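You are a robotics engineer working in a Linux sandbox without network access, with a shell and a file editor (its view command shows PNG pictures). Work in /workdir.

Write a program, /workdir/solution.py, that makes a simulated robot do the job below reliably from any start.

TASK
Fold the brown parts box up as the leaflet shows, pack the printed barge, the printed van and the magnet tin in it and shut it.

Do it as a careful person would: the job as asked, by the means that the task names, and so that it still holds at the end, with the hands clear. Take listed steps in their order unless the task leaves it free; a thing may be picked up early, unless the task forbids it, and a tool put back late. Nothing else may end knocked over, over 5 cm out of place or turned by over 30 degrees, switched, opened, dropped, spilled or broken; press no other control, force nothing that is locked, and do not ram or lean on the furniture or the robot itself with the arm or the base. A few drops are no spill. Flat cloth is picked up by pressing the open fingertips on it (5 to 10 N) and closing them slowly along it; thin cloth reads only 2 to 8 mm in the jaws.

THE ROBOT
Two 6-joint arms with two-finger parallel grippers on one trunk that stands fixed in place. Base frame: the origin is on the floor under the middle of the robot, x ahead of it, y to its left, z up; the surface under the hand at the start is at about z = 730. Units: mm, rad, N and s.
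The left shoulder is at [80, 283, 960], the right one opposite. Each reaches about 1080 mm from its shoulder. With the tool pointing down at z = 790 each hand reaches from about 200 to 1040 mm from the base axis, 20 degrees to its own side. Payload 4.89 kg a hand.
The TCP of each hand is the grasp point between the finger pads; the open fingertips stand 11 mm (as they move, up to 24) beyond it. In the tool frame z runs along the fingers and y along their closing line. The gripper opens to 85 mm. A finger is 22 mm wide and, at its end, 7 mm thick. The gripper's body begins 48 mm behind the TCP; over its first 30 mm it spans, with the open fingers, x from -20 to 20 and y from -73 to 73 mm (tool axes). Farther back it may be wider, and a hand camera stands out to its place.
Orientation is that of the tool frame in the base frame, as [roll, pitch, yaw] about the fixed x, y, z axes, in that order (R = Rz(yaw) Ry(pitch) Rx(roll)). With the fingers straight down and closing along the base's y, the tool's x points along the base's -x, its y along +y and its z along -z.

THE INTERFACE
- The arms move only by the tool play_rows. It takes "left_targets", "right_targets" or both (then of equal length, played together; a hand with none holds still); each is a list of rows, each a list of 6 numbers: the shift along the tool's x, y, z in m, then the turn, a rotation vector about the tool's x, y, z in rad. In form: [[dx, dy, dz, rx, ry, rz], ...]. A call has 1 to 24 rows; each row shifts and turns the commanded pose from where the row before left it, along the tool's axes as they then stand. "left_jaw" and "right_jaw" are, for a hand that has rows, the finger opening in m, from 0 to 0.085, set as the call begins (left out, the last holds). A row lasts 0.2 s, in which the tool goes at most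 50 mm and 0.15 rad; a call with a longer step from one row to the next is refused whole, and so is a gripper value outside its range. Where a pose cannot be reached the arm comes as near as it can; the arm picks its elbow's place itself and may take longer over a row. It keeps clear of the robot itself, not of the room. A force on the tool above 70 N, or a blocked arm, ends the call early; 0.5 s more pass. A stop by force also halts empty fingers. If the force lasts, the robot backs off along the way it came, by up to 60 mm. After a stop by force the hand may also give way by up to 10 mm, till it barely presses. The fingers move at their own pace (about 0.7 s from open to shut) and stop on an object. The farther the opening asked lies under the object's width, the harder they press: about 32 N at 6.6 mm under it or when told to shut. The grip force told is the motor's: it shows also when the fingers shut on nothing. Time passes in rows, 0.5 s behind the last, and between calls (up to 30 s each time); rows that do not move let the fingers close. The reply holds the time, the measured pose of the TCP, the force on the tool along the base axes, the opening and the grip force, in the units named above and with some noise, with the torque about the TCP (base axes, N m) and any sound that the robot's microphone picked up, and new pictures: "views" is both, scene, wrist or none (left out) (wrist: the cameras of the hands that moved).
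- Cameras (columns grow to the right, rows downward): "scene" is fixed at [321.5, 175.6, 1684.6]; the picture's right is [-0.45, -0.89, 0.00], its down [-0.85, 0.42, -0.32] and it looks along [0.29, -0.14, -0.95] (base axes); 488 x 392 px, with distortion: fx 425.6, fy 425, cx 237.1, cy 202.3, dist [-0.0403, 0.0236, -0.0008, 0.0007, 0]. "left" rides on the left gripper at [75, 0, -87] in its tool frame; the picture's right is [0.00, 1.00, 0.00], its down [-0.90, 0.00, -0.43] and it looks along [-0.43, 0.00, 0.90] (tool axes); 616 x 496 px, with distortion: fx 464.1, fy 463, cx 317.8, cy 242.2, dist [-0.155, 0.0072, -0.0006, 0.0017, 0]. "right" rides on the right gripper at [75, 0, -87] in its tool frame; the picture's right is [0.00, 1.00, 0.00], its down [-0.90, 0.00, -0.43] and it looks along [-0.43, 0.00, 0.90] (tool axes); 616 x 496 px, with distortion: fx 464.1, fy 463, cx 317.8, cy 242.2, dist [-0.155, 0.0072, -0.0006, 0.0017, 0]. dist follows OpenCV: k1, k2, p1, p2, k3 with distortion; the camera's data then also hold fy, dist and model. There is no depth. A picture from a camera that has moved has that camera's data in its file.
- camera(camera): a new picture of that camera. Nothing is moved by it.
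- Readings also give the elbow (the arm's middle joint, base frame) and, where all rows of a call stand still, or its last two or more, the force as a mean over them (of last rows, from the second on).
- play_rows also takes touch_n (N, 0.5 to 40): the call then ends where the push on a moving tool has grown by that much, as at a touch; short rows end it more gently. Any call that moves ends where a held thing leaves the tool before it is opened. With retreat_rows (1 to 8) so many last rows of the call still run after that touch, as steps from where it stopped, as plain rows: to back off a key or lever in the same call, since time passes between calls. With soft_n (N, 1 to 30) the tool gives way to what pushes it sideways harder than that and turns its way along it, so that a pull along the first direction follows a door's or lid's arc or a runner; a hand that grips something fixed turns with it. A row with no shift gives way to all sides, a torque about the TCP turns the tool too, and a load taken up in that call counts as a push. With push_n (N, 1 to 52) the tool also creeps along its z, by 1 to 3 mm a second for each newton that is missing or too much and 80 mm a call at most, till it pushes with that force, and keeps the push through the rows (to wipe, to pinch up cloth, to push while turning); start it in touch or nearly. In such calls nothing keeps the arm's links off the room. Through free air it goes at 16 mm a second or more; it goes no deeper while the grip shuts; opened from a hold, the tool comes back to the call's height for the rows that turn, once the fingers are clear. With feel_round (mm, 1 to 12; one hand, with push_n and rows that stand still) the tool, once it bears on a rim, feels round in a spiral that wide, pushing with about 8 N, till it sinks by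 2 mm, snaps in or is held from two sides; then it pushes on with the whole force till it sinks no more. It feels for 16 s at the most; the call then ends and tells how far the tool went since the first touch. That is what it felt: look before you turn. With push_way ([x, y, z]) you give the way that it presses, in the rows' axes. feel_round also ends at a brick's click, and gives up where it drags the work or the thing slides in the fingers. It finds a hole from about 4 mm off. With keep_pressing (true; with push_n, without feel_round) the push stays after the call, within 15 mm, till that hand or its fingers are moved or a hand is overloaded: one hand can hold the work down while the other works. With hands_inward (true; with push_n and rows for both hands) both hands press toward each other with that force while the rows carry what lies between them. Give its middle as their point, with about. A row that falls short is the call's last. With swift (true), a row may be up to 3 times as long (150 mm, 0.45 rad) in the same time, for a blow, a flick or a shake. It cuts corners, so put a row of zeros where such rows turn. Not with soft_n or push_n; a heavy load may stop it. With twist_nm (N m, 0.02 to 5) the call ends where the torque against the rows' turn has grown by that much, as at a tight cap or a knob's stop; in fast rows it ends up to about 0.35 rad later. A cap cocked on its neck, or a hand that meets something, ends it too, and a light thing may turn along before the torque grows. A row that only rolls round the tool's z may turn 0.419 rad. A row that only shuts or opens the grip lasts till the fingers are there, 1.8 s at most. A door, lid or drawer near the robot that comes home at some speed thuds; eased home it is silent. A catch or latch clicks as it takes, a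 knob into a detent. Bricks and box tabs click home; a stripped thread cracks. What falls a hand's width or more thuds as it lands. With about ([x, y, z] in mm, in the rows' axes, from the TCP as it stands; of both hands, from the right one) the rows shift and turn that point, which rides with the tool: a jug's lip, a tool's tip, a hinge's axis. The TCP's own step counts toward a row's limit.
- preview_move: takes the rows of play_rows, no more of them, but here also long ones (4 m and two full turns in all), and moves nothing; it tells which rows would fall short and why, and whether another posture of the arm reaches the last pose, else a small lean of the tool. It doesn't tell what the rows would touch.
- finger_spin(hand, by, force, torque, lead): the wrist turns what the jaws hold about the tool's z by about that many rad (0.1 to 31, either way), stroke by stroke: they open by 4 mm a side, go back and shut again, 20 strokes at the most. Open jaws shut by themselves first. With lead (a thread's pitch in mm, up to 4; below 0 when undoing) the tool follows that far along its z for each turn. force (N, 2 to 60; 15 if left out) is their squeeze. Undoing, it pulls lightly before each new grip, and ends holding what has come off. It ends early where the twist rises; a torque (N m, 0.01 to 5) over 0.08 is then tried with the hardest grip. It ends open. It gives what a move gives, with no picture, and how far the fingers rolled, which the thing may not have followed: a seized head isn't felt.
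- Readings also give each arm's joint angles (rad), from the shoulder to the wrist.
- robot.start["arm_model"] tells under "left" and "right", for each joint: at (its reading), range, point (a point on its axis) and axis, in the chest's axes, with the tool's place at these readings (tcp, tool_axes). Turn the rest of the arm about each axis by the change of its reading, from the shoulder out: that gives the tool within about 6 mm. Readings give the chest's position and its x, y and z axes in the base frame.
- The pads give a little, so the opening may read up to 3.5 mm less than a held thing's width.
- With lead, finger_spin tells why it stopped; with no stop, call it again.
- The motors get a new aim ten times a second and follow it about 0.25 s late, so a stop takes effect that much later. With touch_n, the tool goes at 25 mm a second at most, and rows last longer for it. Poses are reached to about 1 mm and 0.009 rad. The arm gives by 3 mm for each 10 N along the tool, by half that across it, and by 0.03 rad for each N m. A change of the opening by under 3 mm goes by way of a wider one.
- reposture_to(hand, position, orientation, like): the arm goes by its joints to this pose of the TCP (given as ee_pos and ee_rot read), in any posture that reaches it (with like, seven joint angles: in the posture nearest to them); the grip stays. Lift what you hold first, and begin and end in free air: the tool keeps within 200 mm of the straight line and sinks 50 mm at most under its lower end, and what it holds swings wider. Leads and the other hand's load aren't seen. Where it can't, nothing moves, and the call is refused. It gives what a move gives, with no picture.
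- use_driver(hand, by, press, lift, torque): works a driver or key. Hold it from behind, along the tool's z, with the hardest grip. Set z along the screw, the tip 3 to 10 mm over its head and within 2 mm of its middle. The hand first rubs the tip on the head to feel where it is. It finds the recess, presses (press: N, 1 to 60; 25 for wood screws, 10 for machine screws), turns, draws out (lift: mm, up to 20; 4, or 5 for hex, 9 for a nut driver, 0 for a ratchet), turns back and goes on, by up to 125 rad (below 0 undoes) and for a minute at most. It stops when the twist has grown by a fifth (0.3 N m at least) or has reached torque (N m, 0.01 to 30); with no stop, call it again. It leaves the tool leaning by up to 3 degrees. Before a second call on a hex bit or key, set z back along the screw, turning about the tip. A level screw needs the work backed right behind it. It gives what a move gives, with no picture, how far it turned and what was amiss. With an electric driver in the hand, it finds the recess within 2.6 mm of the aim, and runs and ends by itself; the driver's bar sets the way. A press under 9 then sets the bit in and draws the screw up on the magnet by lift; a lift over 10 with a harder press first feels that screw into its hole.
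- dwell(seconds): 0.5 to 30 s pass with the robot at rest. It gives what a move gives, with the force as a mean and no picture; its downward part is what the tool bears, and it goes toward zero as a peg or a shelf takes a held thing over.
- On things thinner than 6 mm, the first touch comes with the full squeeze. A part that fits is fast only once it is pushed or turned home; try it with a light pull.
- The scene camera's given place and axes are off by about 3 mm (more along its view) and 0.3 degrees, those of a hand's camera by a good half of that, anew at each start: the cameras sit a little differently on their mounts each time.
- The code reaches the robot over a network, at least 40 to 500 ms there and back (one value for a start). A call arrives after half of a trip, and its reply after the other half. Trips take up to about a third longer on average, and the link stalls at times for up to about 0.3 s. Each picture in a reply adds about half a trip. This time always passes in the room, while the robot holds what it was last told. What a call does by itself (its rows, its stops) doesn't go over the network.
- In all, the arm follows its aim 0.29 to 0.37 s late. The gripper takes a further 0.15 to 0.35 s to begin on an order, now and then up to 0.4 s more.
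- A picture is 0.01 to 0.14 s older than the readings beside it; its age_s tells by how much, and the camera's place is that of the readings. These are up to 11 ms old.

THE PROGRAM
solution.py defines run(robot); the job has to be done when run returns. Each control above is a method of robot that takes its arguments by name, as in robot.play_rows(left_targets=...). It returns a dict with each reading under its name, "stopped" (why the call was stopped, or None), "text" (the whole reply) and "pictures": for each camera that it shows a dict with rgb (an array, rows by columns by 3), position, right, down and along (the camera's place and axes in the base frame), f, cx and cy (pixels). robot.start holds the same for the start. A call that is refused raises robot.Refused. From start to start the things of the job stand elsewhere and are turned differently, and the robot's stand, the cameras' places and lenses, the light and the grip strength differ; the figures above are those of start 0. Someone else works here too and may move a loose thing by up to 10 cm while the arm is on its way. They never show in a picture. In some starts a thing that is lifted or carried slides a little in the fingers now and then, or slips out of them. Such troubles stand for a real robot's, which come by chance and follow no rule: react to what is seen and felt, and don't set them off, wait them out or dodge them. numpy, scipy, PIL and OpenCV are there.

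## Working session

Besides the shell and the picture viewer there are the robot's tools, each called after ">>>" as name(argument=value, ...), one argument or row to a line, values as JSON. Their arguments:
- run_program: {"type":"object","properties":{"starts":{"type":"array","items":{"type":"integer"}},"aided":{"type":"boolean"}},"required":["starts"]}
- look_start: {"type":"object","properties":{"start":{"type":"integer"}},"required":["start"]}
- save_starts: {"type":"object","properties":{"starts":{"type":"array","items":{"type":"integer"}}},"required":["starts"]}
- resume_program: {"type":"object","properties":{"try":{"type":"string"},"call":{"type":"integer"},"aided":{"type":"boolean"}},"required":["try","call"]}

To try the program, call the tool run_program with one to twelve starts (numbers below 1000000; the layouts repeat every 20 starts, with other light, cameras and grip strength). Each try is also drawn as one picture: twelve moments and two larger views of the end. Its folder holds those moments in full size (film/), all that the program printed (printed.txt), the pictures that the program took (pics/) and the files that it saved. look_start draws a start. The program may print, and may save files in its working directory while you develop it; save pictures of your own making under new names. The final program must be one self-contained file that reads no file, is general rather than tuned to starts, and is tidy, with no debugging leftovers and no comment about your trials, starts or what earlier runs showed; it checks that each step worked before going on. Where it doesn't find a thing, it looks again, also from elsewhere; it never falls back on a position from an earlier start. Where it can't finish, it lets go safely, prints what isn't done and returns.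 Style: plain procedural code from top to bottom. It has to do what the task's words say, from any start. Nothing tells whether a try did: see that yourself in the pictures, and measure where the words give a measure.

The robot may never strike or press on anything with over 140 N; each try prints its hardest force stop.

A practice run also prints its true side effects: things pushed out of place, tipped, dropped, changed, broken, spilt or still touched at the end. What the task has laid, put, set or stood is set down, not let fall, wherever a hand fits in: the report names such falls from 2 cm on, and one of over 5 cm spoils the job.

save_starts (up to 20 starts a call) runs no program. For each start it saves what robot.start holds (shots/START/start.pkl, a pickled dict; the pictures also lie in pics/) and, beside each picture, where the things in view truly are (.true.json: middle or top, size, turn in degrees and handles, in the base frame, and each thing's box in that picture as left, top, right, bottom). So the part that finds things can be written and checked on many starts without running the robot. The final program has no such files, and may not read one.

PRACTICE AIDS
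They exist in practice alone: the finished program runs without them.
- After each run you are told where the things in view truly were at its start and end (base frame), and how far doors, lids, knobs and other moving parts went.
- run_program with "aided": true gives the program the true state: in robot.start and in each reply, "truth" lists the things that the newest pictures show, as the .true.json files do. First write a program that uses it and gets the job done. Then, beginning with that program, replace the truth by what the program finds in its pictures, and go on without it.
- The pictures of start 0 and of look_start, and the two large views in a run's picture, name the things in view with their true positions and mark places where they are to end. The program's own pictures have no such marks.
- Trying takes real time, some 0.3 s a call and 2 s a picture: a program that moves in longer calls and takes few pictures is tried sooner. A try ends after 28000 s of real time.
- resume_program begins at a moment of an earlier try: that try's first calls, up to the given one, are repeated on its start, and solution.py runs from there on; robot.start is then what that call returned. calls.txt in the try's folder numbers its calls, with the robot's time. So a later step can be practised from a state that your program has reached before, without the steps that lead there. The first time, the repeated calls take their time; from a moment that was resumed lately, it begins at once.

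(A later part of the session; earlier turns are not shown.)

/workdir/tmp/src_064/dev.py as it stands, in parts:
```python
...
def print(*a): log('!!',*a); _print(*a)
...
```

```bash
cd /workdir && cat src/p5_paths.py src/p6_plan.py
```

```text
# ------------------------------------------------------------------- tool paths in the box frame

FLOOR_EDGE = 61.5
WALL = 45.0
LID = 114.6
TAB = 36


def fingers(crease, out, point, lean=0.0, corner=-1):
    """Shut fingers, narrow side to the box, with the tip's inner (-1) or outer (+1) corner at a
    point given as (outward, upward) from a crease."""
    axes = tool_axes(out, lean)
    where = level(crease, CARD / 2) + level(out) * point[0] + UP * point[1]
    return pose(where - axes @ (10 * corner, 0, 23), axes)


def at_front(point, lean, corner=-1):
    return fingers((0, -FLOOR_EDGE), FRONT, point, lean, corner)


def at_back(point, lean, corner=-1):
    return fingers((0, FLOOR_EDGE), BACK, point, lean, corner)


def behind(angle, distance):
    """Where the tip's corner is when it bears on the outer face of a panel raised to this angle."""
    return distance * heading(angle) - 2.5 * heading(angle + 90)


def on_lid(wall, lid, distance):
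    return WALL * heading(wall) + behind(wall + lid, distance)


def sweep_path(crease, out, length, top, lean=20, depth=11):
    """Get under a panel that stands off the table, and fold it over to `top`."""
    path = []
    for angle in np.linspace(15, top, int((top - 15) / 7) + 2):
        tilt = max(0, min(np.interp(angle, [25, 60], [lean - 10, lean]), 174 - angle))
        if angle < 90 - tilt:
            point = (length * heading(angle) - 1.5 * heading(angle + 90)
                     - depth * heading(90 - tilt) + heading(-tilt))
        else:
            point = behind(angle, length - depth)
        lowest = 20 * np.sin(np.radians(tilt)) + 3.5
        if angle < 57 and point[1] < lowest:
            point = point + (lowest - point[1]) * np.array([np.tan(np.radians(tilt)), 1])
        path.append(fingers(crease, out, point, tilt))
    return np.array([shifted(path[0], level(out) * 8)] + path)


def ear_path(side, end):
    """Swing an ear of a raised side inward, far enough that it springs back to square."""
    crease = np.array([side * 84.5, end * 58.5, 16])
    tip = np.array([(a * x, b * y, 0) for x, y in ((11, 6.5), (7, 12)) for a in (1, -1) for b in (1, -1)])
    path = []
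    for angle in np.linspace(-60, 162, 25):
        axes = tool_axes((side, 0), np.interp(angle, [90, 150], [10, -2]))
        cos, sin = heading(angle)
        along, normal = np.array([-side * sin, end * cos, 0]), np.array([-side * cos, -end * sin, 0])
        where = crease + 38 * along - normal * (1.5 + (tip @ axes.T @ normal).max())
        path.append(pose(where - 24 * axes[:, 2], axes))


def inner_wall_path():
    """Carry the front wall up by its inner wall, then roll that over the ears and down inside."""
    carry = (((98, 11), 10), ((90, 11), 10), ((84, 22), 10), ((75, 36), 10), ((58, 54), 10), ((38, 69), 10),
             ((17, 76), 8), ((-7, 73), 4), ((-27, 62), 0), ((-35, 54), 0))
    roll = ((-17, 47), (-17, 40), (-20, 34), (-23, 27), (-24, 18), (-25, 11))
    return np.array([at_front(point, lean) for point, lean in carry] + [at_front(point, 0, 1) for point in roll])


def at_inner_wall(point):
    return at_front(point, -7, 1)


def astride_tab(way, point=(1.5, 6), lean=0, width=10):
    """Jaws across the front wall at a tab, the outer fingertip at a point (outward, upward) from its crease."""
    tilt = Rotation.from_euler('x', lean, degrees=True).as_matrix()
    tip = np.array([TAB * way, -FLOOR_EDGE - point[0], CARD / 2 + point[1]])
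    return pose(tip + tilt @ (0, width / 2, tip_depth(width)), tilt @ tool_axes((way, 0)))


def holding(tip, out, lean=30):
    axes = tool_axes(out, lean)
    return pose(np.array(tip, float) - 24 * axes[:, 2], axes)


def approach(hold):
    return raised(backed(hold, 50), 15)


def wall_top_holds(way):
    """Ways to press on the top of the front wall, leaning away from the hand that holds its inner wall."""
    return np.array([fingers((-68 * way, -56.5), heading(90 + 90 * way + turn), (0, 61), lean, 1)
                     for turn in (0, 25, -25, 45, -45) for lean in (40, 50)])


def holds_at(point, away):
    """Ways to pin the flat card at a point, leaning more or less away from the other hand."""
    return np.array([holding(level(point, CARD + 11), heading(bearing(away) + turn))
                     for turn in (0, 30, -30, 60, -60)])


GATHER_FRONT = (((1, 20), 45, 65), ((1, 21), 43, 52), ((1, 22), 30, 42), ((1, 22), 15, 34), ((1, 19), 3, 27),
                ((1, 12), 0, 20), ((1.5, 6), 0, 16))
WALL_HOLD = holding((0, -52.5, 62), FRONT, 45)
WALL_GRIPS = [holding((0, -57, 28), (way, 0), lean) for lean in (0, 20, -20) for way in (1, -1)]
RAISE_BACK_WALL = np.array(
    [*sweep_path((0, FLOOR_EDGE + WALL), BACK, LID, 66, lean=38, depth=14)]
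    + [at_back(on_lid(*place), lean) for place, lean in (
        ((0, 70, 50), 38), ((0, 72, 20), 40), ((5, 65, 20), 40), ((20, 52, 24), 38), ((40, 45, 30), 34),
        ((60, 42, 36), 30), ((80, 42, 43), 30), ((92, 44, 50), 30))])
LEAVE_BACK_WALL = np.array([at_back(on_lid(*place), 30) for place in ((70, 35, 40), (45, 25, 35), (30, 20, 30))])
BRING_LID = np.array(
    [at_back(on_lid(*place), 30) for place in (
        (35, 30, 25), (45, 35, 25), (55, 42, 25), (65, 48, 25), (75, 52, 25), (86, 54, 27), (89, 56, 40),
        (89, 57, 62))])
TUCK_FLAP = np.array([at_front((-FLOOR_EDGE - y, z - CARD / 2), 6)
                      for y, z in ((-85, 84), (-72, 82), (-66, 75), (-58, 64), (-49, 53))])
YIELD_TO_LID = np.array([at_front((reach, 51.5), lean) for reach, lean in ((-10.5, 10), (-7, 14), (-1, 14))])
LEAVE_FLAP = np.array([at_front((18, 58), 14), at_front((38, 88), 30)])
LOWER_LID = np.array([at_back(on_lid(89, lid, 42), 30, 1) for lid in (63, 69, 75, 81)])
SINK_FLAP = np.array([at_back(on_lid(89, lid, 43), 30, 1) for lid in (86, 88, 88)])
PRESS_LID = at_back(on_lid(89, 93, 50), 30, 1)[None]


def step(out, holds, footing, *ways):
    """What the planner needs to know of a step: the way out, the holder's choices, the points where
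    the worker needs the table, and for each way to do it the worker's paths."""
    return SimpleNamespace(out=out, holds=holds, footing=footing,
                           ways=[np.concatenate([[*path[::3], path[-1]] for path in paths]) for paths in ways])


def side_step(side):
    crease, out = (81.5 * side, 0), (side, 0)
    paths = [[fingers(crease, out, (WALL + 6, 0))], sweep_path(crease, out, WALL, 160),
             ear_path(side, -1), ear_path(side, 1), [raised(ear_path(side, end)[0], 55) for end in (-1, 1)]]
    return step(out, holds_at((-18 * side, 0), (-side, 0)), [(145 * side, 0)], paths)


def wing_step(side):
    crease, out = (77 * side, 176), (side, 0)
    paths = [[fingers(crease, out, (43.5, 0))], sweep_path(crease, out, 37.5, 170, depth=9)]
    return step(out, holds_at((-14 * side, 162), (-side, 0)), [(133 * side, 176)], paths)


STEPS = {
    'right side': side_step(1),
    'left side': side_step(-1),
    'front': step(FRONT, holds_at((0, 44), BACK), [(0, -171)], *[
        [[at_front((100, 0), 0)], inner_wall_path(), [at_inner_wall((-19, 11))], [astride_tab(way)]]
        for way in (1, -1)]),
    'half-raised front': step(FRONT, holds_at((0, 44), BACK), [], *[
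        [[backed(astride_tab(way, (46, 20), 45, 80), 50)], [astride_tab(way, *place) for place in GATHER_FRONT]]
        for way in (1, -1)]),
    'right wing': wing_step(1),
    'left wing': wing_step(-1),
    'flap': step(BACK, holds_at((0, 145), FRONT), [(0, 275)], [[at_back((202, 0), 0)], [at_back((176, 34), 0)]]),
    'lid': step(BACK, WALL_HOLD[None], [(0, 275)],
                [[at_back((205, 5), 0)], [backed(RAISE_BACK_WALL[0], 30)], RAISE_BACK_WALL, LEAVE_BACK_WALL]),
    'shut': step(BACK, WALL_HOLD[None], [], [[backed(BRING_LID[0], 60)], BRING_LID, PRESS_LID]),
}


# ------------------------------------------------------------------------------------ planning

def face_points(corners, spacing):
    """Points spread over a flat convex face."""
    rim = np.concatenate([np.linspace(a, b, int(np.linalg.norm(b - a) / spacing) + 2)
                          for a, b in zip(corners, np.roll(corners, 1, 0))])
    middle = corners.mean(0)
    rings = int(np.linalg.norm(corners - middle, axis=1).max() / spacing) + 2
    return np.linspace(rim, middle[None], rings).reshape(-1, 3)


def box_points(folds, spacing=14):
    return np.concatenate([face_points(faces[1], spacing) for faces in box_faces(folds).values()])


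def item_points(name, place):
    length, width, height = ITEMS[name][0]
    corners = np.array([(1, 1, 2), (1, -1, 2), (-1, -1, 2), (-1, 1, 2)]) * (length, width, height) / 2
    return carried(table_frame(place), face_points(corners, 10))


def wall_top_room(hand, way, frame):
    """The room that each of the holds on the front wall leaves while the other hand holds the inner wall."""
    holds = wall_top_holds(way)
    workers = [arm_spheres(OTHER[hand], (frame @ other)[None])
               for other in (at_inner_wall((-9, 2)), raised(astride_tab(way), 35))]
    return np.min([clearance(hand, frame @ poses, 0, [state.scenery], worker)
                   for poses in (raised(holds, -14), approach(holds)) for worker in workers], axis=0)


def shutting_room(front, frame):
    """The room for one hand to tuck the flap in, and for the other, which holds the lid, to look into the box."""
    back, tucks = OTHER[front], frame @ np.concatenate([TUCK_FLAP, YIELD_TO_LID, LEAVE_FLAP])
    views = [pose((0, y, 230), tool_axes(heading(angle))) for y, angle in product((20, 55), (60, 90, 120))]
    holder = arm_spheres(front, (frame @ WALL_HOLD)[None])
    return min(clearance(back, frame @ views, 0, [state.scenery], holder).max(),
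               *(clearance(front, tucks, 0, [state.scenery], arm_spheres(back, on_the_lid[None])).min()
                 for on_the_lid in frame @ LOWER_LID[[0, -1]]))


def cast(name, place):
    """The best worker, hold and way for a step with the box at this place, and the room they leave."""
    task, frame = STEPS[name], table_frame(place)
    options = []
    for worker in HANDS:
        holder = OTHER[worker]
        holding_room = np.minimum(*(clearance(holder, frame @ poses, 0, [state.scenery])
                                    for poses in (task.holds, approach(task.holds))))
        for way, poses in zip((1, -1), task.ways):
            working_room = clearance(worker, frame @ poses, 0, [state.scenery]).min()
            if 'front' in name and working_room > -20:
                working_room = min(working_room, wall_top_room(holder, way, frame).max())
            if name == 'shut':
                working_room = min(working_room, shutting_room(holder, frame))
            for index, hold in enumerate(frame @ task.holds):
                room = min(working_room, holding_room[index])
                if room > -20:
                    room = min(room, clearance(worker, frame @ poses, other=arm_spheres(holder, hold[None])).min())
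                options.append((min(room, 25) - 0.5 * index, room, worker, index, way))
    _, room, worker, index, way = max(options)
    return SimpleNamespace(room=room, worker=worker, holder=OTHER[worker], hold=task.holds[index], way=way)


def slide_path(place):
    """The places that the box passes on its way to this one, turning about the blank's middle."""
    ends = np.array([state.box, place])
    ends[:, :2] += [49 * heading(end[2] + 90) for end in ends]
    path = np.linspace(*ends, 9)
    path[:, :2] -= [49 * heading(between[2] + 90) for between in path]
    return path


def slide_frames(place):
    return np.array([table_frame(between) for between in slide_path(place)])


def must_tow():
    """Whether the box has to be moved by its front wall, for standing wings leave no room to press on it."""
    return 'right wing' in state.folds


def tow_grip(place):
    """A hand and its grip on the front wall that can take the box to a place."""
    frames = slide_frames(place)
    for hand, grip in product(sorted(HANDS, key=lambda hand: -HANDS[hand] * state.box[1]), WALL_GRIPS):
        if clearance(hand, [*frames @ grip, *raised(frames @ grip, 70)], 40, [state.scenery]).min() > 3:
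            return hand, grip
    return None


def slide_holds(place):
    """Where the hands press to slide the box there: one hand will do unless it has to turn."""
    frames = slide_frames(place)
    near_holds = [holding((0, -15, CARD + 2), heading(angle), 12) for angle in (-90, -45, -135, 0, 180)]
    far_holds = [holding((0, y, CARD + 2), heading(angle), 12)
                 for y, angle in product((190, 135, 92), (90, 45, 135, 0, 180))]
    for hand in sorted(HANDS, key=lambda hand: -HANDS[hand] * state.box[1]):
        for hold in near_holds:
            if clearance(hand, frames @ hold, 0, [state.scenery]).min() < 3:
                continue
            if place[2] == state.box[2]:
                return {hand: hold}
            for second in far_holds:
                borne = on_map(state.room, (frames @ second)[:, :3, 3]).min() > 10
                if borne and all(
                        clearance(OTHER[hand], frame @ second, 0, [state.scenery],
                                  arm_spheres(hand, (frame @ hold)[None]))[0] > 3 for frame in frames[::2]):
                    return {hand: hold, OTHER[hand]: second}
    return None


def keep_out(names, place):
    """Where no item may lie while the box is brought to this place and these steps are done there."""
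    low = []
    for name in names:
        centres, radii, _ = arm_spheres('left', np.concatenate(STEPS[name].ways))
        low.append(centres[centres[..., 2] - radii < 24])
    points = [carried(table_frame(place), np.concatenate(low))]
    if np.any(place != state.box):
        card = box_points(state.folds)
        points += [carried(table_frame(between), card) for between in slide_path(place)]
    return cKDTree(np.concatenate(points)[:, :2])


def in_the_way(zone, name, place, margin=20):
    return zone.query(item_points(name, place)[:, :2])[0].min() < margin


def best_place(names):
    """The place, as near as may be, where the table and the arms allow these steps."""
    outline = np.concatenate([faces[0] for faces in box_faces(state.folds).values()])
    footing = np.array([level(point) for name in names for point in STEPS[name].footing]
                       + [(x, y, 0) for x in (-75, 75) for y in (-55, 55)])
    shifts = np.mgrid[-300:301:15, -300:301:15].reshape(2, -1).T
    travel, reluctance = np.linalg.norm(shifts, axis=1), 80 if state.packed else 20
    options = []
    for turn in (0, 20, -20, 40, -40, 60, -60, 80, -80):
        frame = table_frame(state.box + (0, 0, turn))
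        room = on_map(state.room, shifts[:, None] + carried(frame, footing)[:, :2]).min(1)
        gap = on_map(state.gap, shifts[:, None] + carried(frame, outline)[:, :2]).min(1)
        cost = (0.2 * travel + reluctance * ((travel > 0) | (turn != 0)) + 25 * (turn != 0) + 0.5 * abs(turn)
                + 4 * np.maximum(12 - room, 0) + 4 * np.maximum(12 - gap, 0))
        options += [(cost[i], *shifts[i], turn) for i in np.flatnonzero((room > 0) & (gap > 0))]
    least, best = np.inf, None
    for cost, *change in sorted(options)[:1500]:
        if cost >= least:
            break
        place = state.box + change
        gaps = [on_map(state.gap, carried(table_frame(between), outline)).min() for between in slide_path(place)]
        cost += np.inf if min(gaps) < min(gaps[0], 5) else 0
        cost += np.inf if 'lid' in names and not state.packed and packing_reach(place) < 10 else 0
        for name in names[::-1]:
            if cost < least:
                room = cast(name, place).room
                cost += np.inf if room < 0 else 6 * max(7 - room, 0)
        if cost < least:
            zone = keep_out(names, place)
            cost += 30 * sum(in_the_way(zone, *item) for item in state.items.items())
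        if cost < least and (not any(change) or (tow_grip if must_tow() else slide_holds)(place)):
            least, best = cost, place
    if best is None:
        raise Trouble('there is no room on the table to go on')
    return best
```

```bash
cd /workdir && cat src/p1_base.py src/dev.py tmp/build.sh; python3 - <<'E'
import cv2,numpy as np
i=cv2.imread('/workdir/runs/065_start238/film/11_1382s.png'); print(i.shape)
import glob
print(sorted(glob.glob('/workdir/runs/00[0-4]*/pics/*'))[:40])
E
```

```text
"""Fold the parts box, pack the barge, the van and the tin in it, and shut it.

Lengths are in mm, forces in N and angles in degrees.  A pose is a 4 x 4 matrix.  The box
frame lies on the table under the middle of the box's floor, x to its right, y toward its lid.
"""
from contextlib import suppress
from itertools import product
from types import SimpleNamespace

import cv2
import numpy as np
from scipy.spatial import cKDTree
from scipy.spatial.transform import Rotation

HANDS = {'left': 1, 'right': -1}
OTHER = {'left': 'right', 'right': 'left'}
SIDES = {'right': 1, 'left': -1}
UP = np.array([0.0, 0.0, 1.0])
FRONT, BACK = (0, -1), (0, 1)
CARD = 3.0
TRIES = 6
MAP_MIDDLE, MAP_HALF = (600, -100), 800
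CELL = 0.4  # map cells to the mm

# Each item: its length, width and height, then its middle and the heading of its length in the
# box, and whether the jaws close along its length.
ITEMS = {
    'van': ((48, 24, 19), (27, -16), 0, False),
    'barge': ((86, 31, 18), (-40, 4), 90, False),
    'tin': ((54, 40, 17), (27, 26), 0, True),
}


def both_halves(points):
    """An outline that is symmetric in x, from its right half."""
    return points + [(-x, y) for x, y in points[::-1]]


# Each panel of the flat blank: its parent, a point of its crease, the way out from it, its outline.
PANELS = {
    'floor': (None, None, None, both_halves([(81.5, -61.5), (81.5, 61.5)])),
    'front wall': ('floor', (0, -61.5), FRONT, both_halves([(83, -106.5), (83, -61.5)])),
    'wall top': ('front wall', (0, -106.5), FRONT, both_halves([(78.5, -113.2), (78.5, -106.5)])),
    'inner wall': ('wall top', (0, -113.2), FRONT, both_halves(
        [(27, -156), (27, -159), (62, -159), (62, -156), (76, -156), (76, -113.2)])),
    'back wall': ('floor', (0, 61.5), BACK, both_halves([(83, 61.5), (83, 106.5)])),
    'lid': ('back wall', (0, 106.5), BACK, both_halves([(77, 106.5), (77, 219.6)])),
    'flap': ('lid', (0, 219.6), BACK, both_halves([(72, 219.6), (72, 240), (60, 257)])),
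}
for _name, _sign in SIDES.items():
    for _panel, _parent, (_x, _y), (_dx, _dy), _outline in (
        ('side', 'floor', (81.5, 0), (1, 0), [(81.5, -58.5), (126.5, -58.5), (126.5, 58.5), (81.5, 58.5)]),
        ('front ear', _name + ' side', (104, -58.5), FRONT,
         [(84.5, -58.5), (84.5, -116), (115, -116), (124.5, -96), (124.5, -58.5)]),
        ('back ear', _name + ' side', (104, 58.5), BACK,
         [(84.5, 58.5), (84.5, 110.5), (115, 110.5), (124.5, 91), (124.5, 58.5)]),
        ('wing', 'lid', (77, 176), (1, 0),
         [(77, 113), (93, 119), (102, 131), (114.5, 153), (114.5, 199), (77, 213)]),
    ):
        PANELS[f'{_name} {_panel}'] = (
            _parent, (_sign * _x, _y), (_sign * _dx, _dy), [(_sign * x, y) for x, y in _outline])

LOCKED_FRONT = {'front wall': 89, 'wall top': 86, 'inner wall': 93}
SPRUNG_FRONT = {'front wall': 50, 'wall top': 45, 'inner wall': 55}

state = SimpleNamespace()


class Trouble(Exception):
    """A step could not be done."""


# ------------------------------------------------------------------------------------ geometry

def unit(vector):
    vector = np.asarray(vector, float)
    return vector / np.linalg.norm(vector, axis=-1, keepdims=True)


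def heading(angle):
    return np.array([np.cos(np.radians(angle)), np.sin(np.radians(angle))])


def bearing(vector):
    return np.degrees(np.arctan2(vector[1], vector[0]))


def wrapped(angle, period=360):
    return (angle + period / 2) % period - period / 2


def level(xy, z=0.0):
    return np.array([xy[0], xy[1], z], float)


def pose(position, axes):
    matrix = np.eye(4)
    matrix[:3, :3], matrix[:3, 3] = axes, position
    return matrix


def shifted(poses, offset):
    return pose(offset, np.eye(3)) @ poses


def raised(poses, height):
    return shifted(poses, UP * height)


def backed(poses, distance):
    return poses @ pose(-UP * distance, np.eye(3))


def carried(frame, points):
    return np.asarray(points, float) @ frame[:3, :3].T + frame[:3, 3]


def table_frame(place):
    """The frame on the table at a place (x, y, heading)."""
    cos, sin = heading(place[2])
    return pose(level(place, state.table), [[cos, -sin, 0], [sin, cos, 0], [0, 0, 1]])


def tool_axes(out, lean=0.0):
    """Fingers down, the camera toward `out`, and the wrist leaning that way."""
    out = unit(level(out))
    cos, sin = heading(lean)
    x, z = out * cos - UP * sin, -out * sin - UP * cos
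    return np.column_stack([x, np.cross(z, x), z])


def tip_depth(opening):
    """How far the fingertips stand beyond the TCP."""
    return np.sqrt(57.15 ** 2 - (opening / 2 - 4.9) ** 2) - 32.05


def box_faces(folds):
    """Both faces of every panel in the box frame, for the given crease angles."""
    frames, faces = {}, {}
    for name, (parent, crease, out, outline) in PANELS.items():
        frames[name] = frames.get(parent, np.eye(4))
        if folds.get(name):
            turn = cv2.Rodrigues(np.array([out[1], -out[0], 0]) * np.radians(folds[name]))[0]
            pivot = level(crease, CARD / 2)
            frames[name] = frames[name] @ pose(pivot - turn @ pivot, turn)
        corners = [(x, y, z) for z in (0, CARD) for x, y in outline]
        faces[name] = carried(frames[name], corners).reshape(2, -1, 3)
    return faces


# ---- dev wrapper
import pickle as _pk, time as _t, traceback as _tb, os as _os
np.set_printoptions(suppress=True,precision=1,linewidth=200)
_L=open('log.txt','w')
def log(*a): _L.write(' '.join(map(str,a))+'\n'); _L.flush()
_T={}; _N=[0]
class _R:
    def __init__(s,r): s.r=r; s.start=r.start; s.Refused=r.Refused
    def __getattr__(s,n):
        def f(**k):
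            import sys
            fr=sys._getframe(1); names=[]
            while fr and len(names)<7:
                if fr.f_code.co_name not in('play','move','nudge','run','persevere','go','<module>','<lambda>'): names.append(fr.f_code.co_name)
                if fr.f_code.co_name=='run': break
                fr=fr.f_back
            r=getattr(s.r,n)(**k); _N[0]+=1
            if n=='preview_move':
                if 'every row' not in r['text']: log(_N[0],'PREVIEW','<'.join(names[2:6]),r['text'][:150])
                return r
            t=r.get('truth')
            if t:
                t=t.get('things',t) if isinstance(t,dict) else t
                _T.clear(); _T.update({x['name'].replace('brown parts box ',''):x for x in t})
            if n=='camera':
                log(_N[0],'CAM',k['camera'],'<'.join(names[1:4]),' '.join(f"{''.join(w[0] for w in m.split())}={x['now']:.0f}" for m,x in sorted(_T.items()) if abs(x.get('now',0))>1))
            else:
                hs=[h for h in HANDS if h+'_targets' in k] or list(HANDS)
                B=table_frame(state.box) if state.box is not None else np.eye(4)
                heard=[l for l in r['text'].split('\n') if l.startswith('heard') or 'short' in l]
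                log(_N[0],'%.0fs'%r['clock'],'<'.join(names[:3]),*['%s %s F%s op%.1f'%(h[0],carried(np.linalg.inv(B),r[h+'_ee_pos']),np.array(r[h+'_force'])@B[:3,:3],r[h+'_opening']) for h in hs],(r['stopped'] or '')[:110],*heard)
            return r
        return f
def _wrap(name,after):
    f=globals()[name]
    def g(*a,**k):
        t=_t.time(); r=f(*a,**k); after(r,a,_t.time()-t); return r
    globals()[name]=g
def _box():
    b=_T.get('brown parts box')
    return ' err %s %.1f'%(state.box[:2]-b['centre'][:2],wrapped(state.box[2]-b['yaw'])) if b and state.box is not None else ''
_wrap('fit_box',lambda r,a,t:log('   fit %.2f'%r.agreement,r.place,{''.join(w[0] for w in n.split()):round(r.folds[n]) for n in (a[3] if len(a)>3 else ())},'%.1fs'%t))
_wrap('see_box',lambda r,a,t:log('   SEE',a[0]['name'],r,_box()))
_wrap('calibrate',lambda r,a,t:log('   CAL',state.mounts,_box()))
_wrap('best_place',lambda r,a,t:log('   PLACE',r,r-state.box,'%.0fs'%t))
_IN={'van':'printed van','tin':'magnet tin','barge':'printed barge'}
_wrap('find_items',lambda r,a,t:log('   ITEMS',list(a[1]),*['%s %s'%(n,(p[:2]-_T[_IN[n]]['centre'][:2],round(wrapped(p[2]-_T[_IN[n]]['yaw'],180))) if _IN[n] in _T else p) for n,p in r.items()]))
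_wrap('lid_is_down',lambda r,a,t:log('   LID',r))
def checkpoint(tag):
    d={k:v for k,v in vars(state).items() if k not in('robot','reading')}
    _pk.dump((_N[0],d),open('ck_%s.pkl'%tag,'wb')); log('== CHECKPOINT',tag,'call',_N[0])
def restore(robot,path):
    n,d=_pk.load(open(path,'rb')); vars(state).update(d); state.robot=robot; state.reading=robot.start; _N[0]=n
PEEK=True
def peek(c,force=False):
    if PEEK or force:
        r=state.robot.camera(camera=c); n=sum(l.count('click') for l in r['text'].splitlines() if 'heard' in l); state.clicks+=n
        if n: log('   CLICK',n)

_print=print
def print(*a): log('!!',*a); _print(*a)
def go(robot,ck=None,first=0,last=99):
    robot=_R(robot)
    if ck: restore(robot,ck)
    else: start(robot)
    try:
        for i,job in enumerate(jobs()):
            if first<=i<=last:
                persevere(*job[1:]); checkpoint('j%d'%i)
        if last==99:
            for h in HANDS: park(h)
            peek('scene',True)
    except Exception:
        log(_tb.format_exc()); _print(_tb.format_exc()[-300:])
cd /workdir; cat src/p[0-9]*.py src/dev.py $1 > solution.py; python3 -m py_compile solution.py && python3 -m pyflakes solution.py 2>/dev/null | head
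(400, 640, 3)
['/workdir/runs/002_start1/pics/000_scene.png']
```

```bash
cd /workdir && ls runs | head -20; ls runs/003*/pics runs/004*/pics runs/005*/pics 2>/dev/null | head -60
```

```text
002_start1
003_start0
004_start1
005_start1
006_start1
007_start1
008_start1
009_start1
010_start1
011_start1
012_start1
013_start1
014_start1
015_start1
016_start1
017_start1
018_start1
019_start1
020_start1
021_start1
```

```bash
cd /workdir && cat src/p7_motion.py
```

```text
# -------------------------------------------------------------------------------------- motion

def apart(first, second):
    """The shift and the turn (a rotation vector in the first pose's axes) between two poses."""
    return second[:3, 3] - first[:3, 3], Rotation.from_matrix(first[:3, :3].T @ second[:3, :3]).as_rotvec()


def row_between(first, second):
    shift, turn = apart(first, second)
    return np.r_[first[:3, :3].T @ shift / 1000, turn].tolist()


def split_rows(paths, stride):
    """Cut the hands' paths into rows of equal number, with the pose that each row ends at."""
    rows, reached = {hand: [] for hand in paths}, {hand: [state.aim[hand]] for hand in paths}
    for targets in zip(*paths.values()):
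        gaps = {hand: apart(reached[hand][-1], target) for hand, target in zip(paths, targets)}
        count = 1 + int(max(max(np.linalg.norm(shift) / stride, np.linalg.norm(turn) / 0.13)
                            for shift, turn in gaps.values()) - 1e-6)
        for hand, (shift, turn) in gaps.items():
            for _ in range(count):
                last = reached[hand][-1]
                axes = last[:3, :3] @ Rotation.from_rotvec(turn / count).as_matrix()
                reached[hand].append(pose(last[:3, 3] + shift / count, axes))
                rows[hand].append(row_between(last, reached[hand][-1]))
    return rows, reached


def take_note(reply):
    """Keep a reply's readings, and count the clicks that were heard."""
    state.reading = reply
    state.clicks += sum(line.count('click') for line in reply['text'].splitlines() if 'heard' in line)


def play(paths, stride=40, jaw=None, **options):
    """Move the hands through their poses, `stride` mm a row; true if an asked-for touch ended it."""
    rows, reached = split_rows(paths, stride)
    count = len(next(iter(rows.values())))
    for first in range(0, count, 24):
        arguments = {hand + '_targets': rows[hand][first:first + 24] for hand in paths}
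        if jaw is not None:
            arguments.update({hand + '_jaw': jaw / 1000 for hand in paths})
        try:
            take_note(state.robot.play_rows(**arguments, **options))
        except state.robot.Refused as refusal:
            raise Trouble(str(refusal))
        stopped, short = state.reading['stopped'], 'out of reach' in state.reading['text']
        for hand in paths:
            state.aim[hand] = measured(hand) if stopped or short else reached[hand][min(first + 24, count)]
        if stopped and 'left the tool' in stopped:
            if state.load:
                raise Trouble(f'the {state.load} slipped out of the fingers')
            return play({hand: path[-1:] for hand, path in paths.items()}, stride, jaw, **options)
        if stopped and 'touch_n' not in options:
            raise Trouble(stopped)
        if stopped or short:
            return bool(stopped)
    return False


def move(hand, poses, stride=40, rest=0, **options):
    """Move one hand through poses and keep it at the last for `rest` rows."""
    poses = list(np.reshape(poses, (-1, 4, 4)))
    return play({hand: poses + poses[-1:] * rest}, stride, **options)


def nudge(hand, offset, stride=40, **options):
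    return move(hand, shifted(state.aim[hand], offset), stride, **options)


def retreat(hand, poses, stride=15, **options):
    """A move that ends in free air, where the arm's small offset and the force's zero are taken anew."""
    move(hand, poses, stride, rest=3, **options)
    state.aim[hand], state.zero[hand] = measured(hand), np.array(state.reading[hand + '_force'])


def glide(hand, poses, stride=40, **options):
    """A move through free air that has to arrive."""
    retreat(hand, poses, stride, **options)
    if np.linalg.norm(apart(state.aim[hand], np.reshape(poses, (-1, 4, 4))[-1])[0]) > 20:
        raise Trouble(f'the {hand} arm fell short')


def wait(seconds):
    take_note(state.robot.dwell(seconds=seconds))


def box_way(direction):
    """A direction of the box frame in the base frame."""
    return table_frame(state.box)[:3, :3] @ direction


def force(hand, direction):
    """The force on a hand along a direction of the box frame."""
    return (state.reading[hand + '_force'] - state.zero[hand]) @ box_way(direction)


def opening(hand):
    return state.reading[hand + '_opening']


def placed(poses):
    """Poses of the box frame in the base frame."""
    return table_frame(state.box) @ poses


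def blend(hand, start, end):
    """Poses from one to the other, with the wrist spinning the way that keeps it inside its range."""
    spins = arm_joints(hand, np.array([start, end])).spin
    tilt = np.degrees(np.linalg.norm(end[:3, 2] - start[:3, 2]))
    count = 2 + int(max(np.linalg.norm(end[:3, 3] - start[:3, 3]) / 35, (abs(spins[1] - spins[0]) + tilt) / 6))
    poses = np.linspace(start, end, count)
    along = poses[:, :3, 2] = unit(poses[:, :3, 2])
    link = arm_joints(hand, poses).link
    cos, sin = heading(np.linspace(*spins, count))[:, :, None]
    poses[:, :3, 0] = -link * cos - np.cross(along, link) * sin
    poses[:, :3, 1] = np.cross(along, poses[:, :3, 0])
    return poses[1:]


def things(without=None):
    """Point clouds of all that a hand must keep clear of."""
    points = [item_points(name, place) for name, place in state.items.items() if name != without]
    if state.box is not None:
        points.append(carried(table_frame(state.box), box_points(state.folds)))
    return [state.scenery] + ([cKDTree(np.concatenate(points))] if points else [])


def routes(hand, start, end):
    """Waypoints worth trying between two poses, the plainest first."""
    def above(point, height):
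        return raised(point, max(0, state.table + height - point[2, 3]))

    yield [start, end]
    if state.load:
        for angle in (-90, -45, -135, 0, 180):
            via = pose(level(state.box[:2] + 170 * heading(state.box[2] + angle), start[2, 3]), end[:3, :3])
            if on_map(state.room, via[:3, 3]) > 10:
                yield [start, via, end]
    for height in (130, 220, 310):
        yield [start, above(start, height), above(end, height), end]
    yield [start, backed(start, 60), backed(end, 80), end]
    for height, (x, y) in product((220, 310), ((0, 130), (-130, 130), (-130, 0), (-130, 260), (0, 260), (130, 130))):
        aside = (x, y * HANDS[hand], 0)
        first, last = above(start, height), above(end, height)
        yield [start, first, shifted(first, aside), shifted(last, aside), last, end]
        yield [start, shifted(first, aside), shifted(last, aside), backed(end, 80), end]


def within_reach(hand, path):
    """Whether the robot itself expects to follow a path that begins at the hand's aim."""
    poses = path[np.linspace(0, len(path) - 1, min(len(path), 25)).round().astype(int)]
    rows = [row_between(first, second) for first, second in zip(poses, poses[1:])]
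    try:
        return 'fall short' not in state.robot.preview_move(**{hand + '_targets': rows})['text']
    except state.robot.Refused:
        return False


def best_route(hand, target, jaw=None):
    """Poses that take a hand to a target, and by how much they keep clear of all things.

    A route may begin and end with less room than is wanted on the way.
    """
    start, obstacles, other = state.aim[hand], things(state.load), spheres_now(OTHER[hand])
    width = np.clip(max(opening(hand), jaw or 0), 0, 85)
    ample, least = (25, -20) if state.load else (12, -12)
    options = []
    for route in routes(hand, start, target):
        legs = [blend(hand, a, b) for a, b in zip(route, route[1:]) if not np.allclose(a, b)]
        path = np.concatenate([start[None], *legs, target[None]])
        from_things = cloud_gap(*arm_spheres(hand, path, width)[:2], obstacles)
        room = np.array([from_things, np.minimum(from_things, clearance(hand, path, width, other=other))])
        steps = np.arange(len(path))
        wanted = np.minimum(room[:, :1] + steps, room[:, -1:] + steps[::-1]) - 2
        margin = (room - np.minimum(wanted, ample)).min()
        sound = margin >= least and within_reach(hand, path)
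        options.append(SimpleNamespace(path=path[1:], margin=margin, free=margin >= least, sound=sound))
        if sound and margin >= 0:
            break
    return max(options, key=lambda option: (option.sound, option.margin))


def travel(hand, target, jaw=None):
    """Take a hand to a pose through free air."""
    route = best_route(hand, target, jaw)
    if not route.free:
        raise Trouble(f'the {hand} hand has no free way')
    glide(hand, route.path, jaw=jaw)


def park(hand):
    """Take a hand out of the way, to its own side."""
    for x, y in ((310, 480), (230, 660), (110, 780)):
        spot = np.array([x, y * HANDS[hand]])
        if state.box is None or np.linalg.norm(spot - state.box[:2]) > 430:
            break
    target = pose(level(spot, state.table + 320), tool_axes((60, 420 * HANDS[hand]) - spot))
    if np.linalg.norm(apart(state.aim[hand], target)[0]) > 20:
        travel(hand, target)


def park_both():
    for hand in HANDS:
        park(hand)


def withdraw(hand, height=70):
    """Lift a hand straight off the work."""
    retreat(hand, raised(state.aim[hand], height))


def pin(hand, hold, push=25):
    """Press the box down with shut fingers, from a pose just over it, and keep pressing."""
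    travel(hand, approach(hold), jaw=0)
    if move(hand, hold, 10, touch_n=5):
        raise Trouble('the box is not where it was seen')
    state.pinning = hand
    move(hand, state.aim[hand], rest=2, push_n=push, push_way=(-hold[2, :3]).tolist(), keep_pressing=True)
    if not 2 < hold[2, 3] - measured(hand)[2, 3] < 22:
        raise Trouble('the box is not where it was seen')


def unpin():
    """Lift the hand that pins the box.  Its aim has crept well under where it stands."""
    hand, state.pinning = state.pinning, None
    if hand:
        state.aim[hand][:3, 3] = measured(hand)[:3, 3]
        retreat(hand, raised(state.aim[hand], state.reading[hand + '_force'][2] / 2 + 12), 40)


# ------------------------------------------------------------------------------------- looking

def take_picture(name):
    picture = dict(state.robot.camera(camera=name)['pictures'][name], name=name)
    picture['position'] = picture['position'] + state.mounts[name] @ camera_axes(picture)
    picture['arms'] = []
    for hand in HANDS:
        centres, radii, _ = spheres_now(hand)
        in_view = FINGER_SPHERES if hand == name and opening(hand) > 60 else slice(None)
        picture['arms'] += zip(centres[0, in_view], radii[in_view] + 3)
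    return picture


def look_from(hand, poses, jaw=0):
    """Take a hand's picture from the first of these poses that has room and a free way to it."""
    room = clearance(hand, np.array(poses), jaw, things(), spheres_now(OTHER[hand]))
    for index in np.argsort(-np.minimum(room, 10), kind='stable')[:min(6, np.sum(room >= 0))]:
        route = best_route(hand, poses[index], jaw)
        if route.free:
            glide(hand, route.path, jaw=jaw)
            return take_picture(hand)
    raise Trouble(f'the {hand} hand cannot look there')


def overhead(hand, spot, height):
    """Poses with the camera looking straight down on a spot or short of it, the handiest first."""
    found = []
    for short in (0, 70, 140):
        above = level(spot[:2] + short * unit((60, 420 * HANDS[hand]) - spot[:2]), state.table + height)
        poses = np.array([pose(above - axes @ (75, 0, -87), axes)
                          for axes in (tool_axes(heading(angle), -25) for angle in range(0, 360, 30))])
        found += list(poses[np.argsort(abs(arm_joints(hand, poses).spin))])
    return found


def look_down(hand, spot, height):
    park(OTHER[hand])
    return look_from(hand, overhead(hand, np.array(spot, float), height), 85)


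def nearer_hand(spot):
    return 'left' if spot[1] > 0 else 'right'


def box_point(point):
    return carried(table_frame(state.box), level(point))


def move_box(place):
    """Note a new place of the box, and with it of all that is packed."""
    for name in state.packed:
        shift = table_frame(place) @ np.linalg.inv(table_frame(state.box))
        x, y, _ = carried(shift, level(state.items[name]))
        state.items[name] = np.array([x, y, state.items[name][2] + place[2] - state.box[2]])
    state.box = place


def see_box(picture, loose=()):
    """Find the box in a picture, near where it was or else anywhere; true if it was found."""
    loose = loose or state.unsure
    sure, fair = (0.55, 0.45) if picture['name'] == 'scene' else (0.8, 0.6)
    fits = [] if state.box is None else [fit_box(picture, state.box, state.folds, loose)]
    if not fits or fits[0].agreement < sure:
        middle, half = (MAP_MIDDLE, 550) if state.box is None else (state.box, 200)
        fits += [fit_box(picture, place, state.folds, loose) for place in search_box(picture, middle, half)
                 if not state.folds or abs(wrapped(place[2] - state.box[2])) < 90]
    best = max(fits, key=lambda fit: fit.agreement)
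    if best.agreement < fair:
        return False
    move_box(best.place)
    state.folds, state.colours[picture['name']] = best.folds, best.colour
    return True


def inspect(loose=(), focus=(0, 40)):
    """Look at the box from above, with the other hand out of the way, and return the picture."""
    hand = nearer_hand(state.box)
    for hand, height in ((hand, 380), (OTHER[hand], 460)):
        picture = look_down(hand, box_point(focus), height)
        if see_box(picture, loose):
            note_items(picture, list(state.items), state.box, 330, 0.6)
            return picture
    raise Trouble('the box is not to be seen')


def confirm(creases, focus=(0, 40), slack=15):
    """See that these creases have stayed as they were folded."""
    folded = {name: state.folds[name] for name in creases}
    inspect(creases, focus)
    for name, angle in folded.items():
        if state.folds[name] < angle - slack:
            raise Trouble(f'the {name} did not stay folded')
    state.folds.update(folded)


def lid_is_down():
    """Look at the box aslant, from where a lid that stood ajar would show against the bare table."""
    hand = nearer_hand(state.box)
    park(OTHER[hand])
    views = []
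    for angle in sorted((0, 180, 30, 150, 60, 120, 90),
                        key=lambda angle: -min(on_map(state.room, box_point((0, -50) - 150 * heading(angle))), 45)):
        axes = tool_axes(heading(angle), 20)
        views.append(pose(level(230 * heading(angle), 260) - axes @ (75, 0, -87), axes))
    picture = look_from(hand, placed(np.array(views)), 85)
    if not see_box(picture) or fit_box(picture, state.box, state.folds).agreement < 0.78:
        return False
    view = top_view(picture, state.box, 270, 1.0)
    shut, ajar = (silhouette(view, state.box, {**state.folds, 'lid': angle}) for angle in (90, 80))
    return card_evidence(view, state.colours[hand])[ajar & ~grown(shut, 4)].mean() < 0


def set_camera_right(picture, shift):
    """Correct a camera's place by this shift, in this picture and in all later ones."""
    state.mounts[picture['name']] = state.mounts[picture['name']] + camera_axes(picture) @ shift
    picture['position'] = picture['position'] + shift


def true_to_size(picture):
    """Correct a camera's place along its view, so that the flat blank shows at its true size."""
    shifts = np.arange(-14, 15, 2)[:, None] * camera_axes(picture)[2]
    fits = np.array([fit_box(dict(picture, position=picture['position'] + shift), state.box, {}).agreement
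                     for shift in shifts])
    if fits.max() > 0.7:
        set_camera_right(picture, np.average(shifts, 0, np.maximum(fits - fits.max() + 0.1, 0)))
    return picture


def calibrate():
    """Set the hands' cameras right by views of the blank from opposite sides; return the views."""
    hand = nearer_hand(state.box)
    for _ in range(3):
        pictures = [true_to_size(look_down(hand, box_point((0, 49)), 460))]
        across = state.aim[hand][:3, 0]
        poses = sorted(overhead(hand, box_point((0, 49)), 460), key=lambda view: round(view[:3, 0] @ across))
        pictures.append(true_to_size(look_from(hand, poses, 85)))
        pictures.append(true_to_size(look_down(OTHER[hand], box_point((0, 49)), 460)))
        places = [state.box[:2] for picture in pictures if see_box(picture)]
        if len(places) == 3 and np.ptp(places, axis=0).max() < 14:
            first, second = (camera_axes(picture)[:2, :2].T for picture in pictures[:2])
            true_place = places[0] + first @ np.linalg.lstsq(first - second, places[1] - places[0], None)[0]
            set_camera_right(pictures[1], level(true_place - places[1]))
            set_camera_right(pictures[2], level(true_place - places[2]))
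            state.box[:2] = true_place
            return pictures[1:]
    raise Trouble('the views of the box do not agree')


def survey():
    """Find the blank, set the cameras right by it, and map the table."""
    for hand in HANDS:
        glide(hand, raised(state.aim[hand], max(0, state.table + 320 - state.aim[hand][2, 3])), jaw=0)
        park(hand)
    spots = [(550, 0), (500, -300), (500, 300), (350, -150), (700, -150)]
    found = see_box(take_picture('scene'))
    while spots and not found:
        spot = spots.pop(0)
        found = see_box(look_down(nearer_hand(spot), spot, 520))
    if not found:
        raise Trouble('the box is not to be seen')
    pictures = calibrate()
    park_both()
    scene = take_picture('scene')
    place = state.box
    if see_box(scene) and np.linalg.norm(place[:2] - state.box[:2]) < 25:
        set_camera_right(scene, level(place - state.box))
        state.box = place
    for picture in [*pictures, scene]:
        if picture['name'] in state.colours:
            add_to_map(picture)
    finish_map()
    return scene


def note_items(picture, names, middle, half, scale, least=0.62):
    """Note those of these items that the picture shows, and return their names."""
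    found = find_items(picture, names, middle, half, scale, least) if picture['name'] in state.colours else {}
    state.items.update(found)
    return set(found)


def locate_items(names, scene=None):
    """Find these items on the table: with the scene camera, or else with the hands' cameras."""
    if scene is None:
        park_both()
        scene = take_picture('scene')
    missing = set(names) - note_items(scene, names, state.box, 620, 0.5)
    spots = [state.box[:2] + 270 * heading(angle) for angle in range(0, 360, 45)] + [state.box[:2]]
    spots.sort(key=lambda spot: -on_map(state.room, spot))
    for spot in [state.items[name][:2] for name in missing if name in state.items] + spots:
        if missing and on_map(distance_from(state.support), spot) < 40 * CELL:
            picture = look_down(nearer_hand(spot), spot, 460)
            add_to_map(picture)
            finish_map()
            missing -= note_items(picture, missing, spot, 400, 0.7, 0.5)
    if missing:
        raise Trouble(f'the {" and the ".join(missing)} cannot be found')
    for name in names:
        state.bare |= map_disc(state.items[name], 45)
    finish_map()
```

```bash
cd /workdir && ls runs/00*/ runs/003_start0/* | head -80; find . -iname '*leaf*' | head; ls shots | head -30
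```

```text
runs/003_start0/calls.txt
runs/003_start0/film.png
runs/003_start0/printed.txt
runs/003_start0/solution.py

runs/002_start1/:
pics

runs/003_start0/:
calls.txt
film.png
printed.txt
solution.py

runs/004_start1/:
calls.txt
film.png
log.txt
printed.txt
solution.py

runs/005_start1/:
calls.txt
film.png
log.txt
printed.txt
solution.py

runs/006_start1/:
calls.txt
film.png
log.txt
printed.txt
solution.py

runs/007_start1/:
calls.txt
film.png
log.txt
printed.txt
solution.py

runs/008_start1/:
calls.txt
film.png
log.txt
printed.txt
solution.py

runs/009_start1/:
calls.txt
film.png
log.txt
printed.txt
solution.py
0
1
10
100
101
102
103
104
105
106
107
108
109
11
110
111
112
113
114
115
116
117
118
119
12
120
121
122
123
124
```

```bash
cd /workdir && python3 - <<'E'
import cv2,glob,numpy as np
fs=sorted(glob.glob('shots/*/pics/*left.png'))+sorted(glob.glob('shots/*/pics/*right.png'))
ims=[]
for f in fs[:40]:
    i=cv2.resize(cv2.imread(f),(184,148),interpolation=cv2.INTER_AREA); cv2.putText(i,f.split('/')[1]+f[-9:-4],(2,12),0,0.4,(0,0,255),1); ims.append(i)
while len(ims)%8: ims.append(ims[0]*0)
cv2.imwrite('tmp/a.png',np.vstack([np.hstack(ims[i:i+8]) for i in range(0,len(ims),8)]))
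E
```

```text
(no output)
```

View /workdir/tmp/a.png

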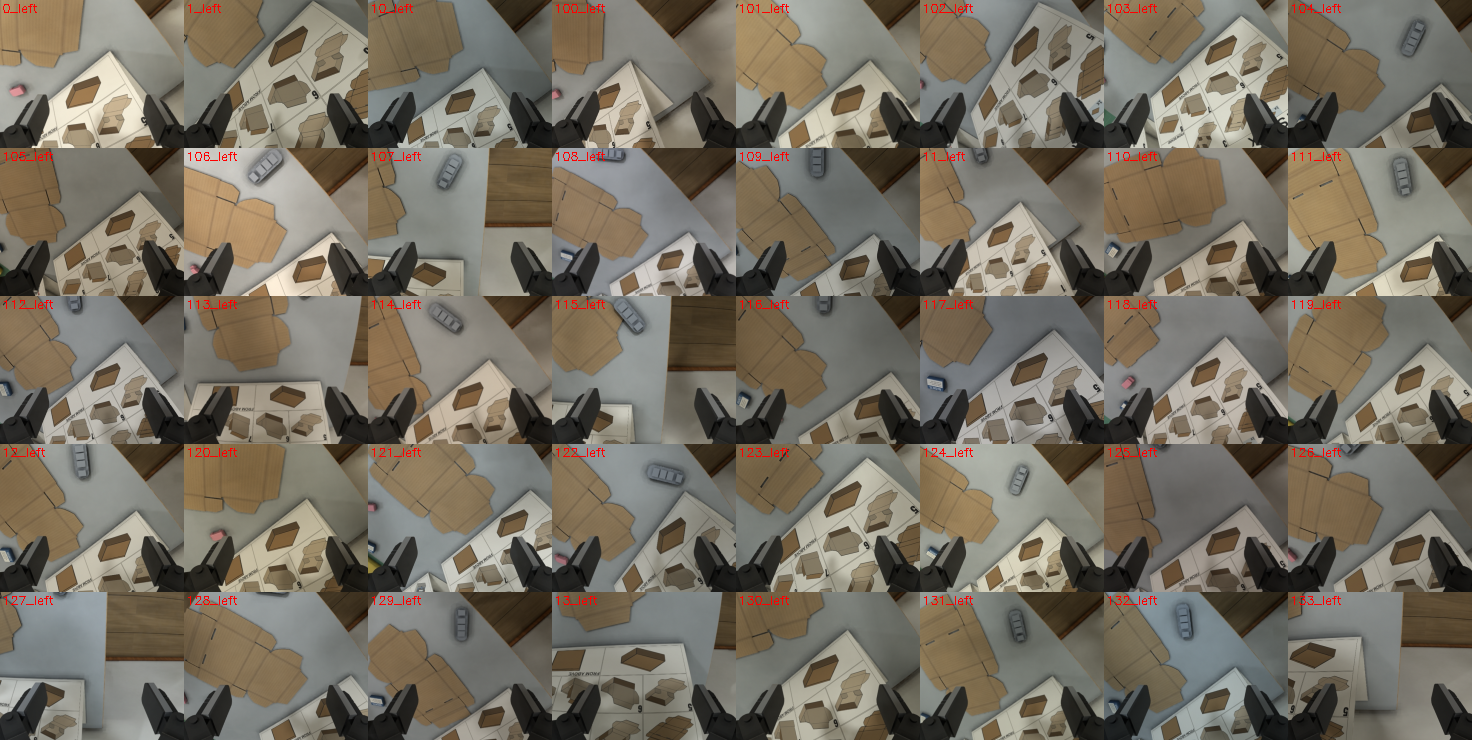

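```bash
cd /workdir && python3 - <<'E'
import cv2,glob,numpy as np
ims=[]
for s in (103,123):
    i=cv2.imread(glob.glob(f'shots/{s}/pics/*left.png')[0])
    M=cv2.getRotationMatrix2D((340,320),145,1.7); M[:,2]+=(30,60)
    ims.append(cv2.warpAffine(i,M,(760,700),flags=cv2.INTER_CUBIC))
cv2.imwrite('tmp/a.png',np.hstack(ims))
E
```

```text
(no output)
```

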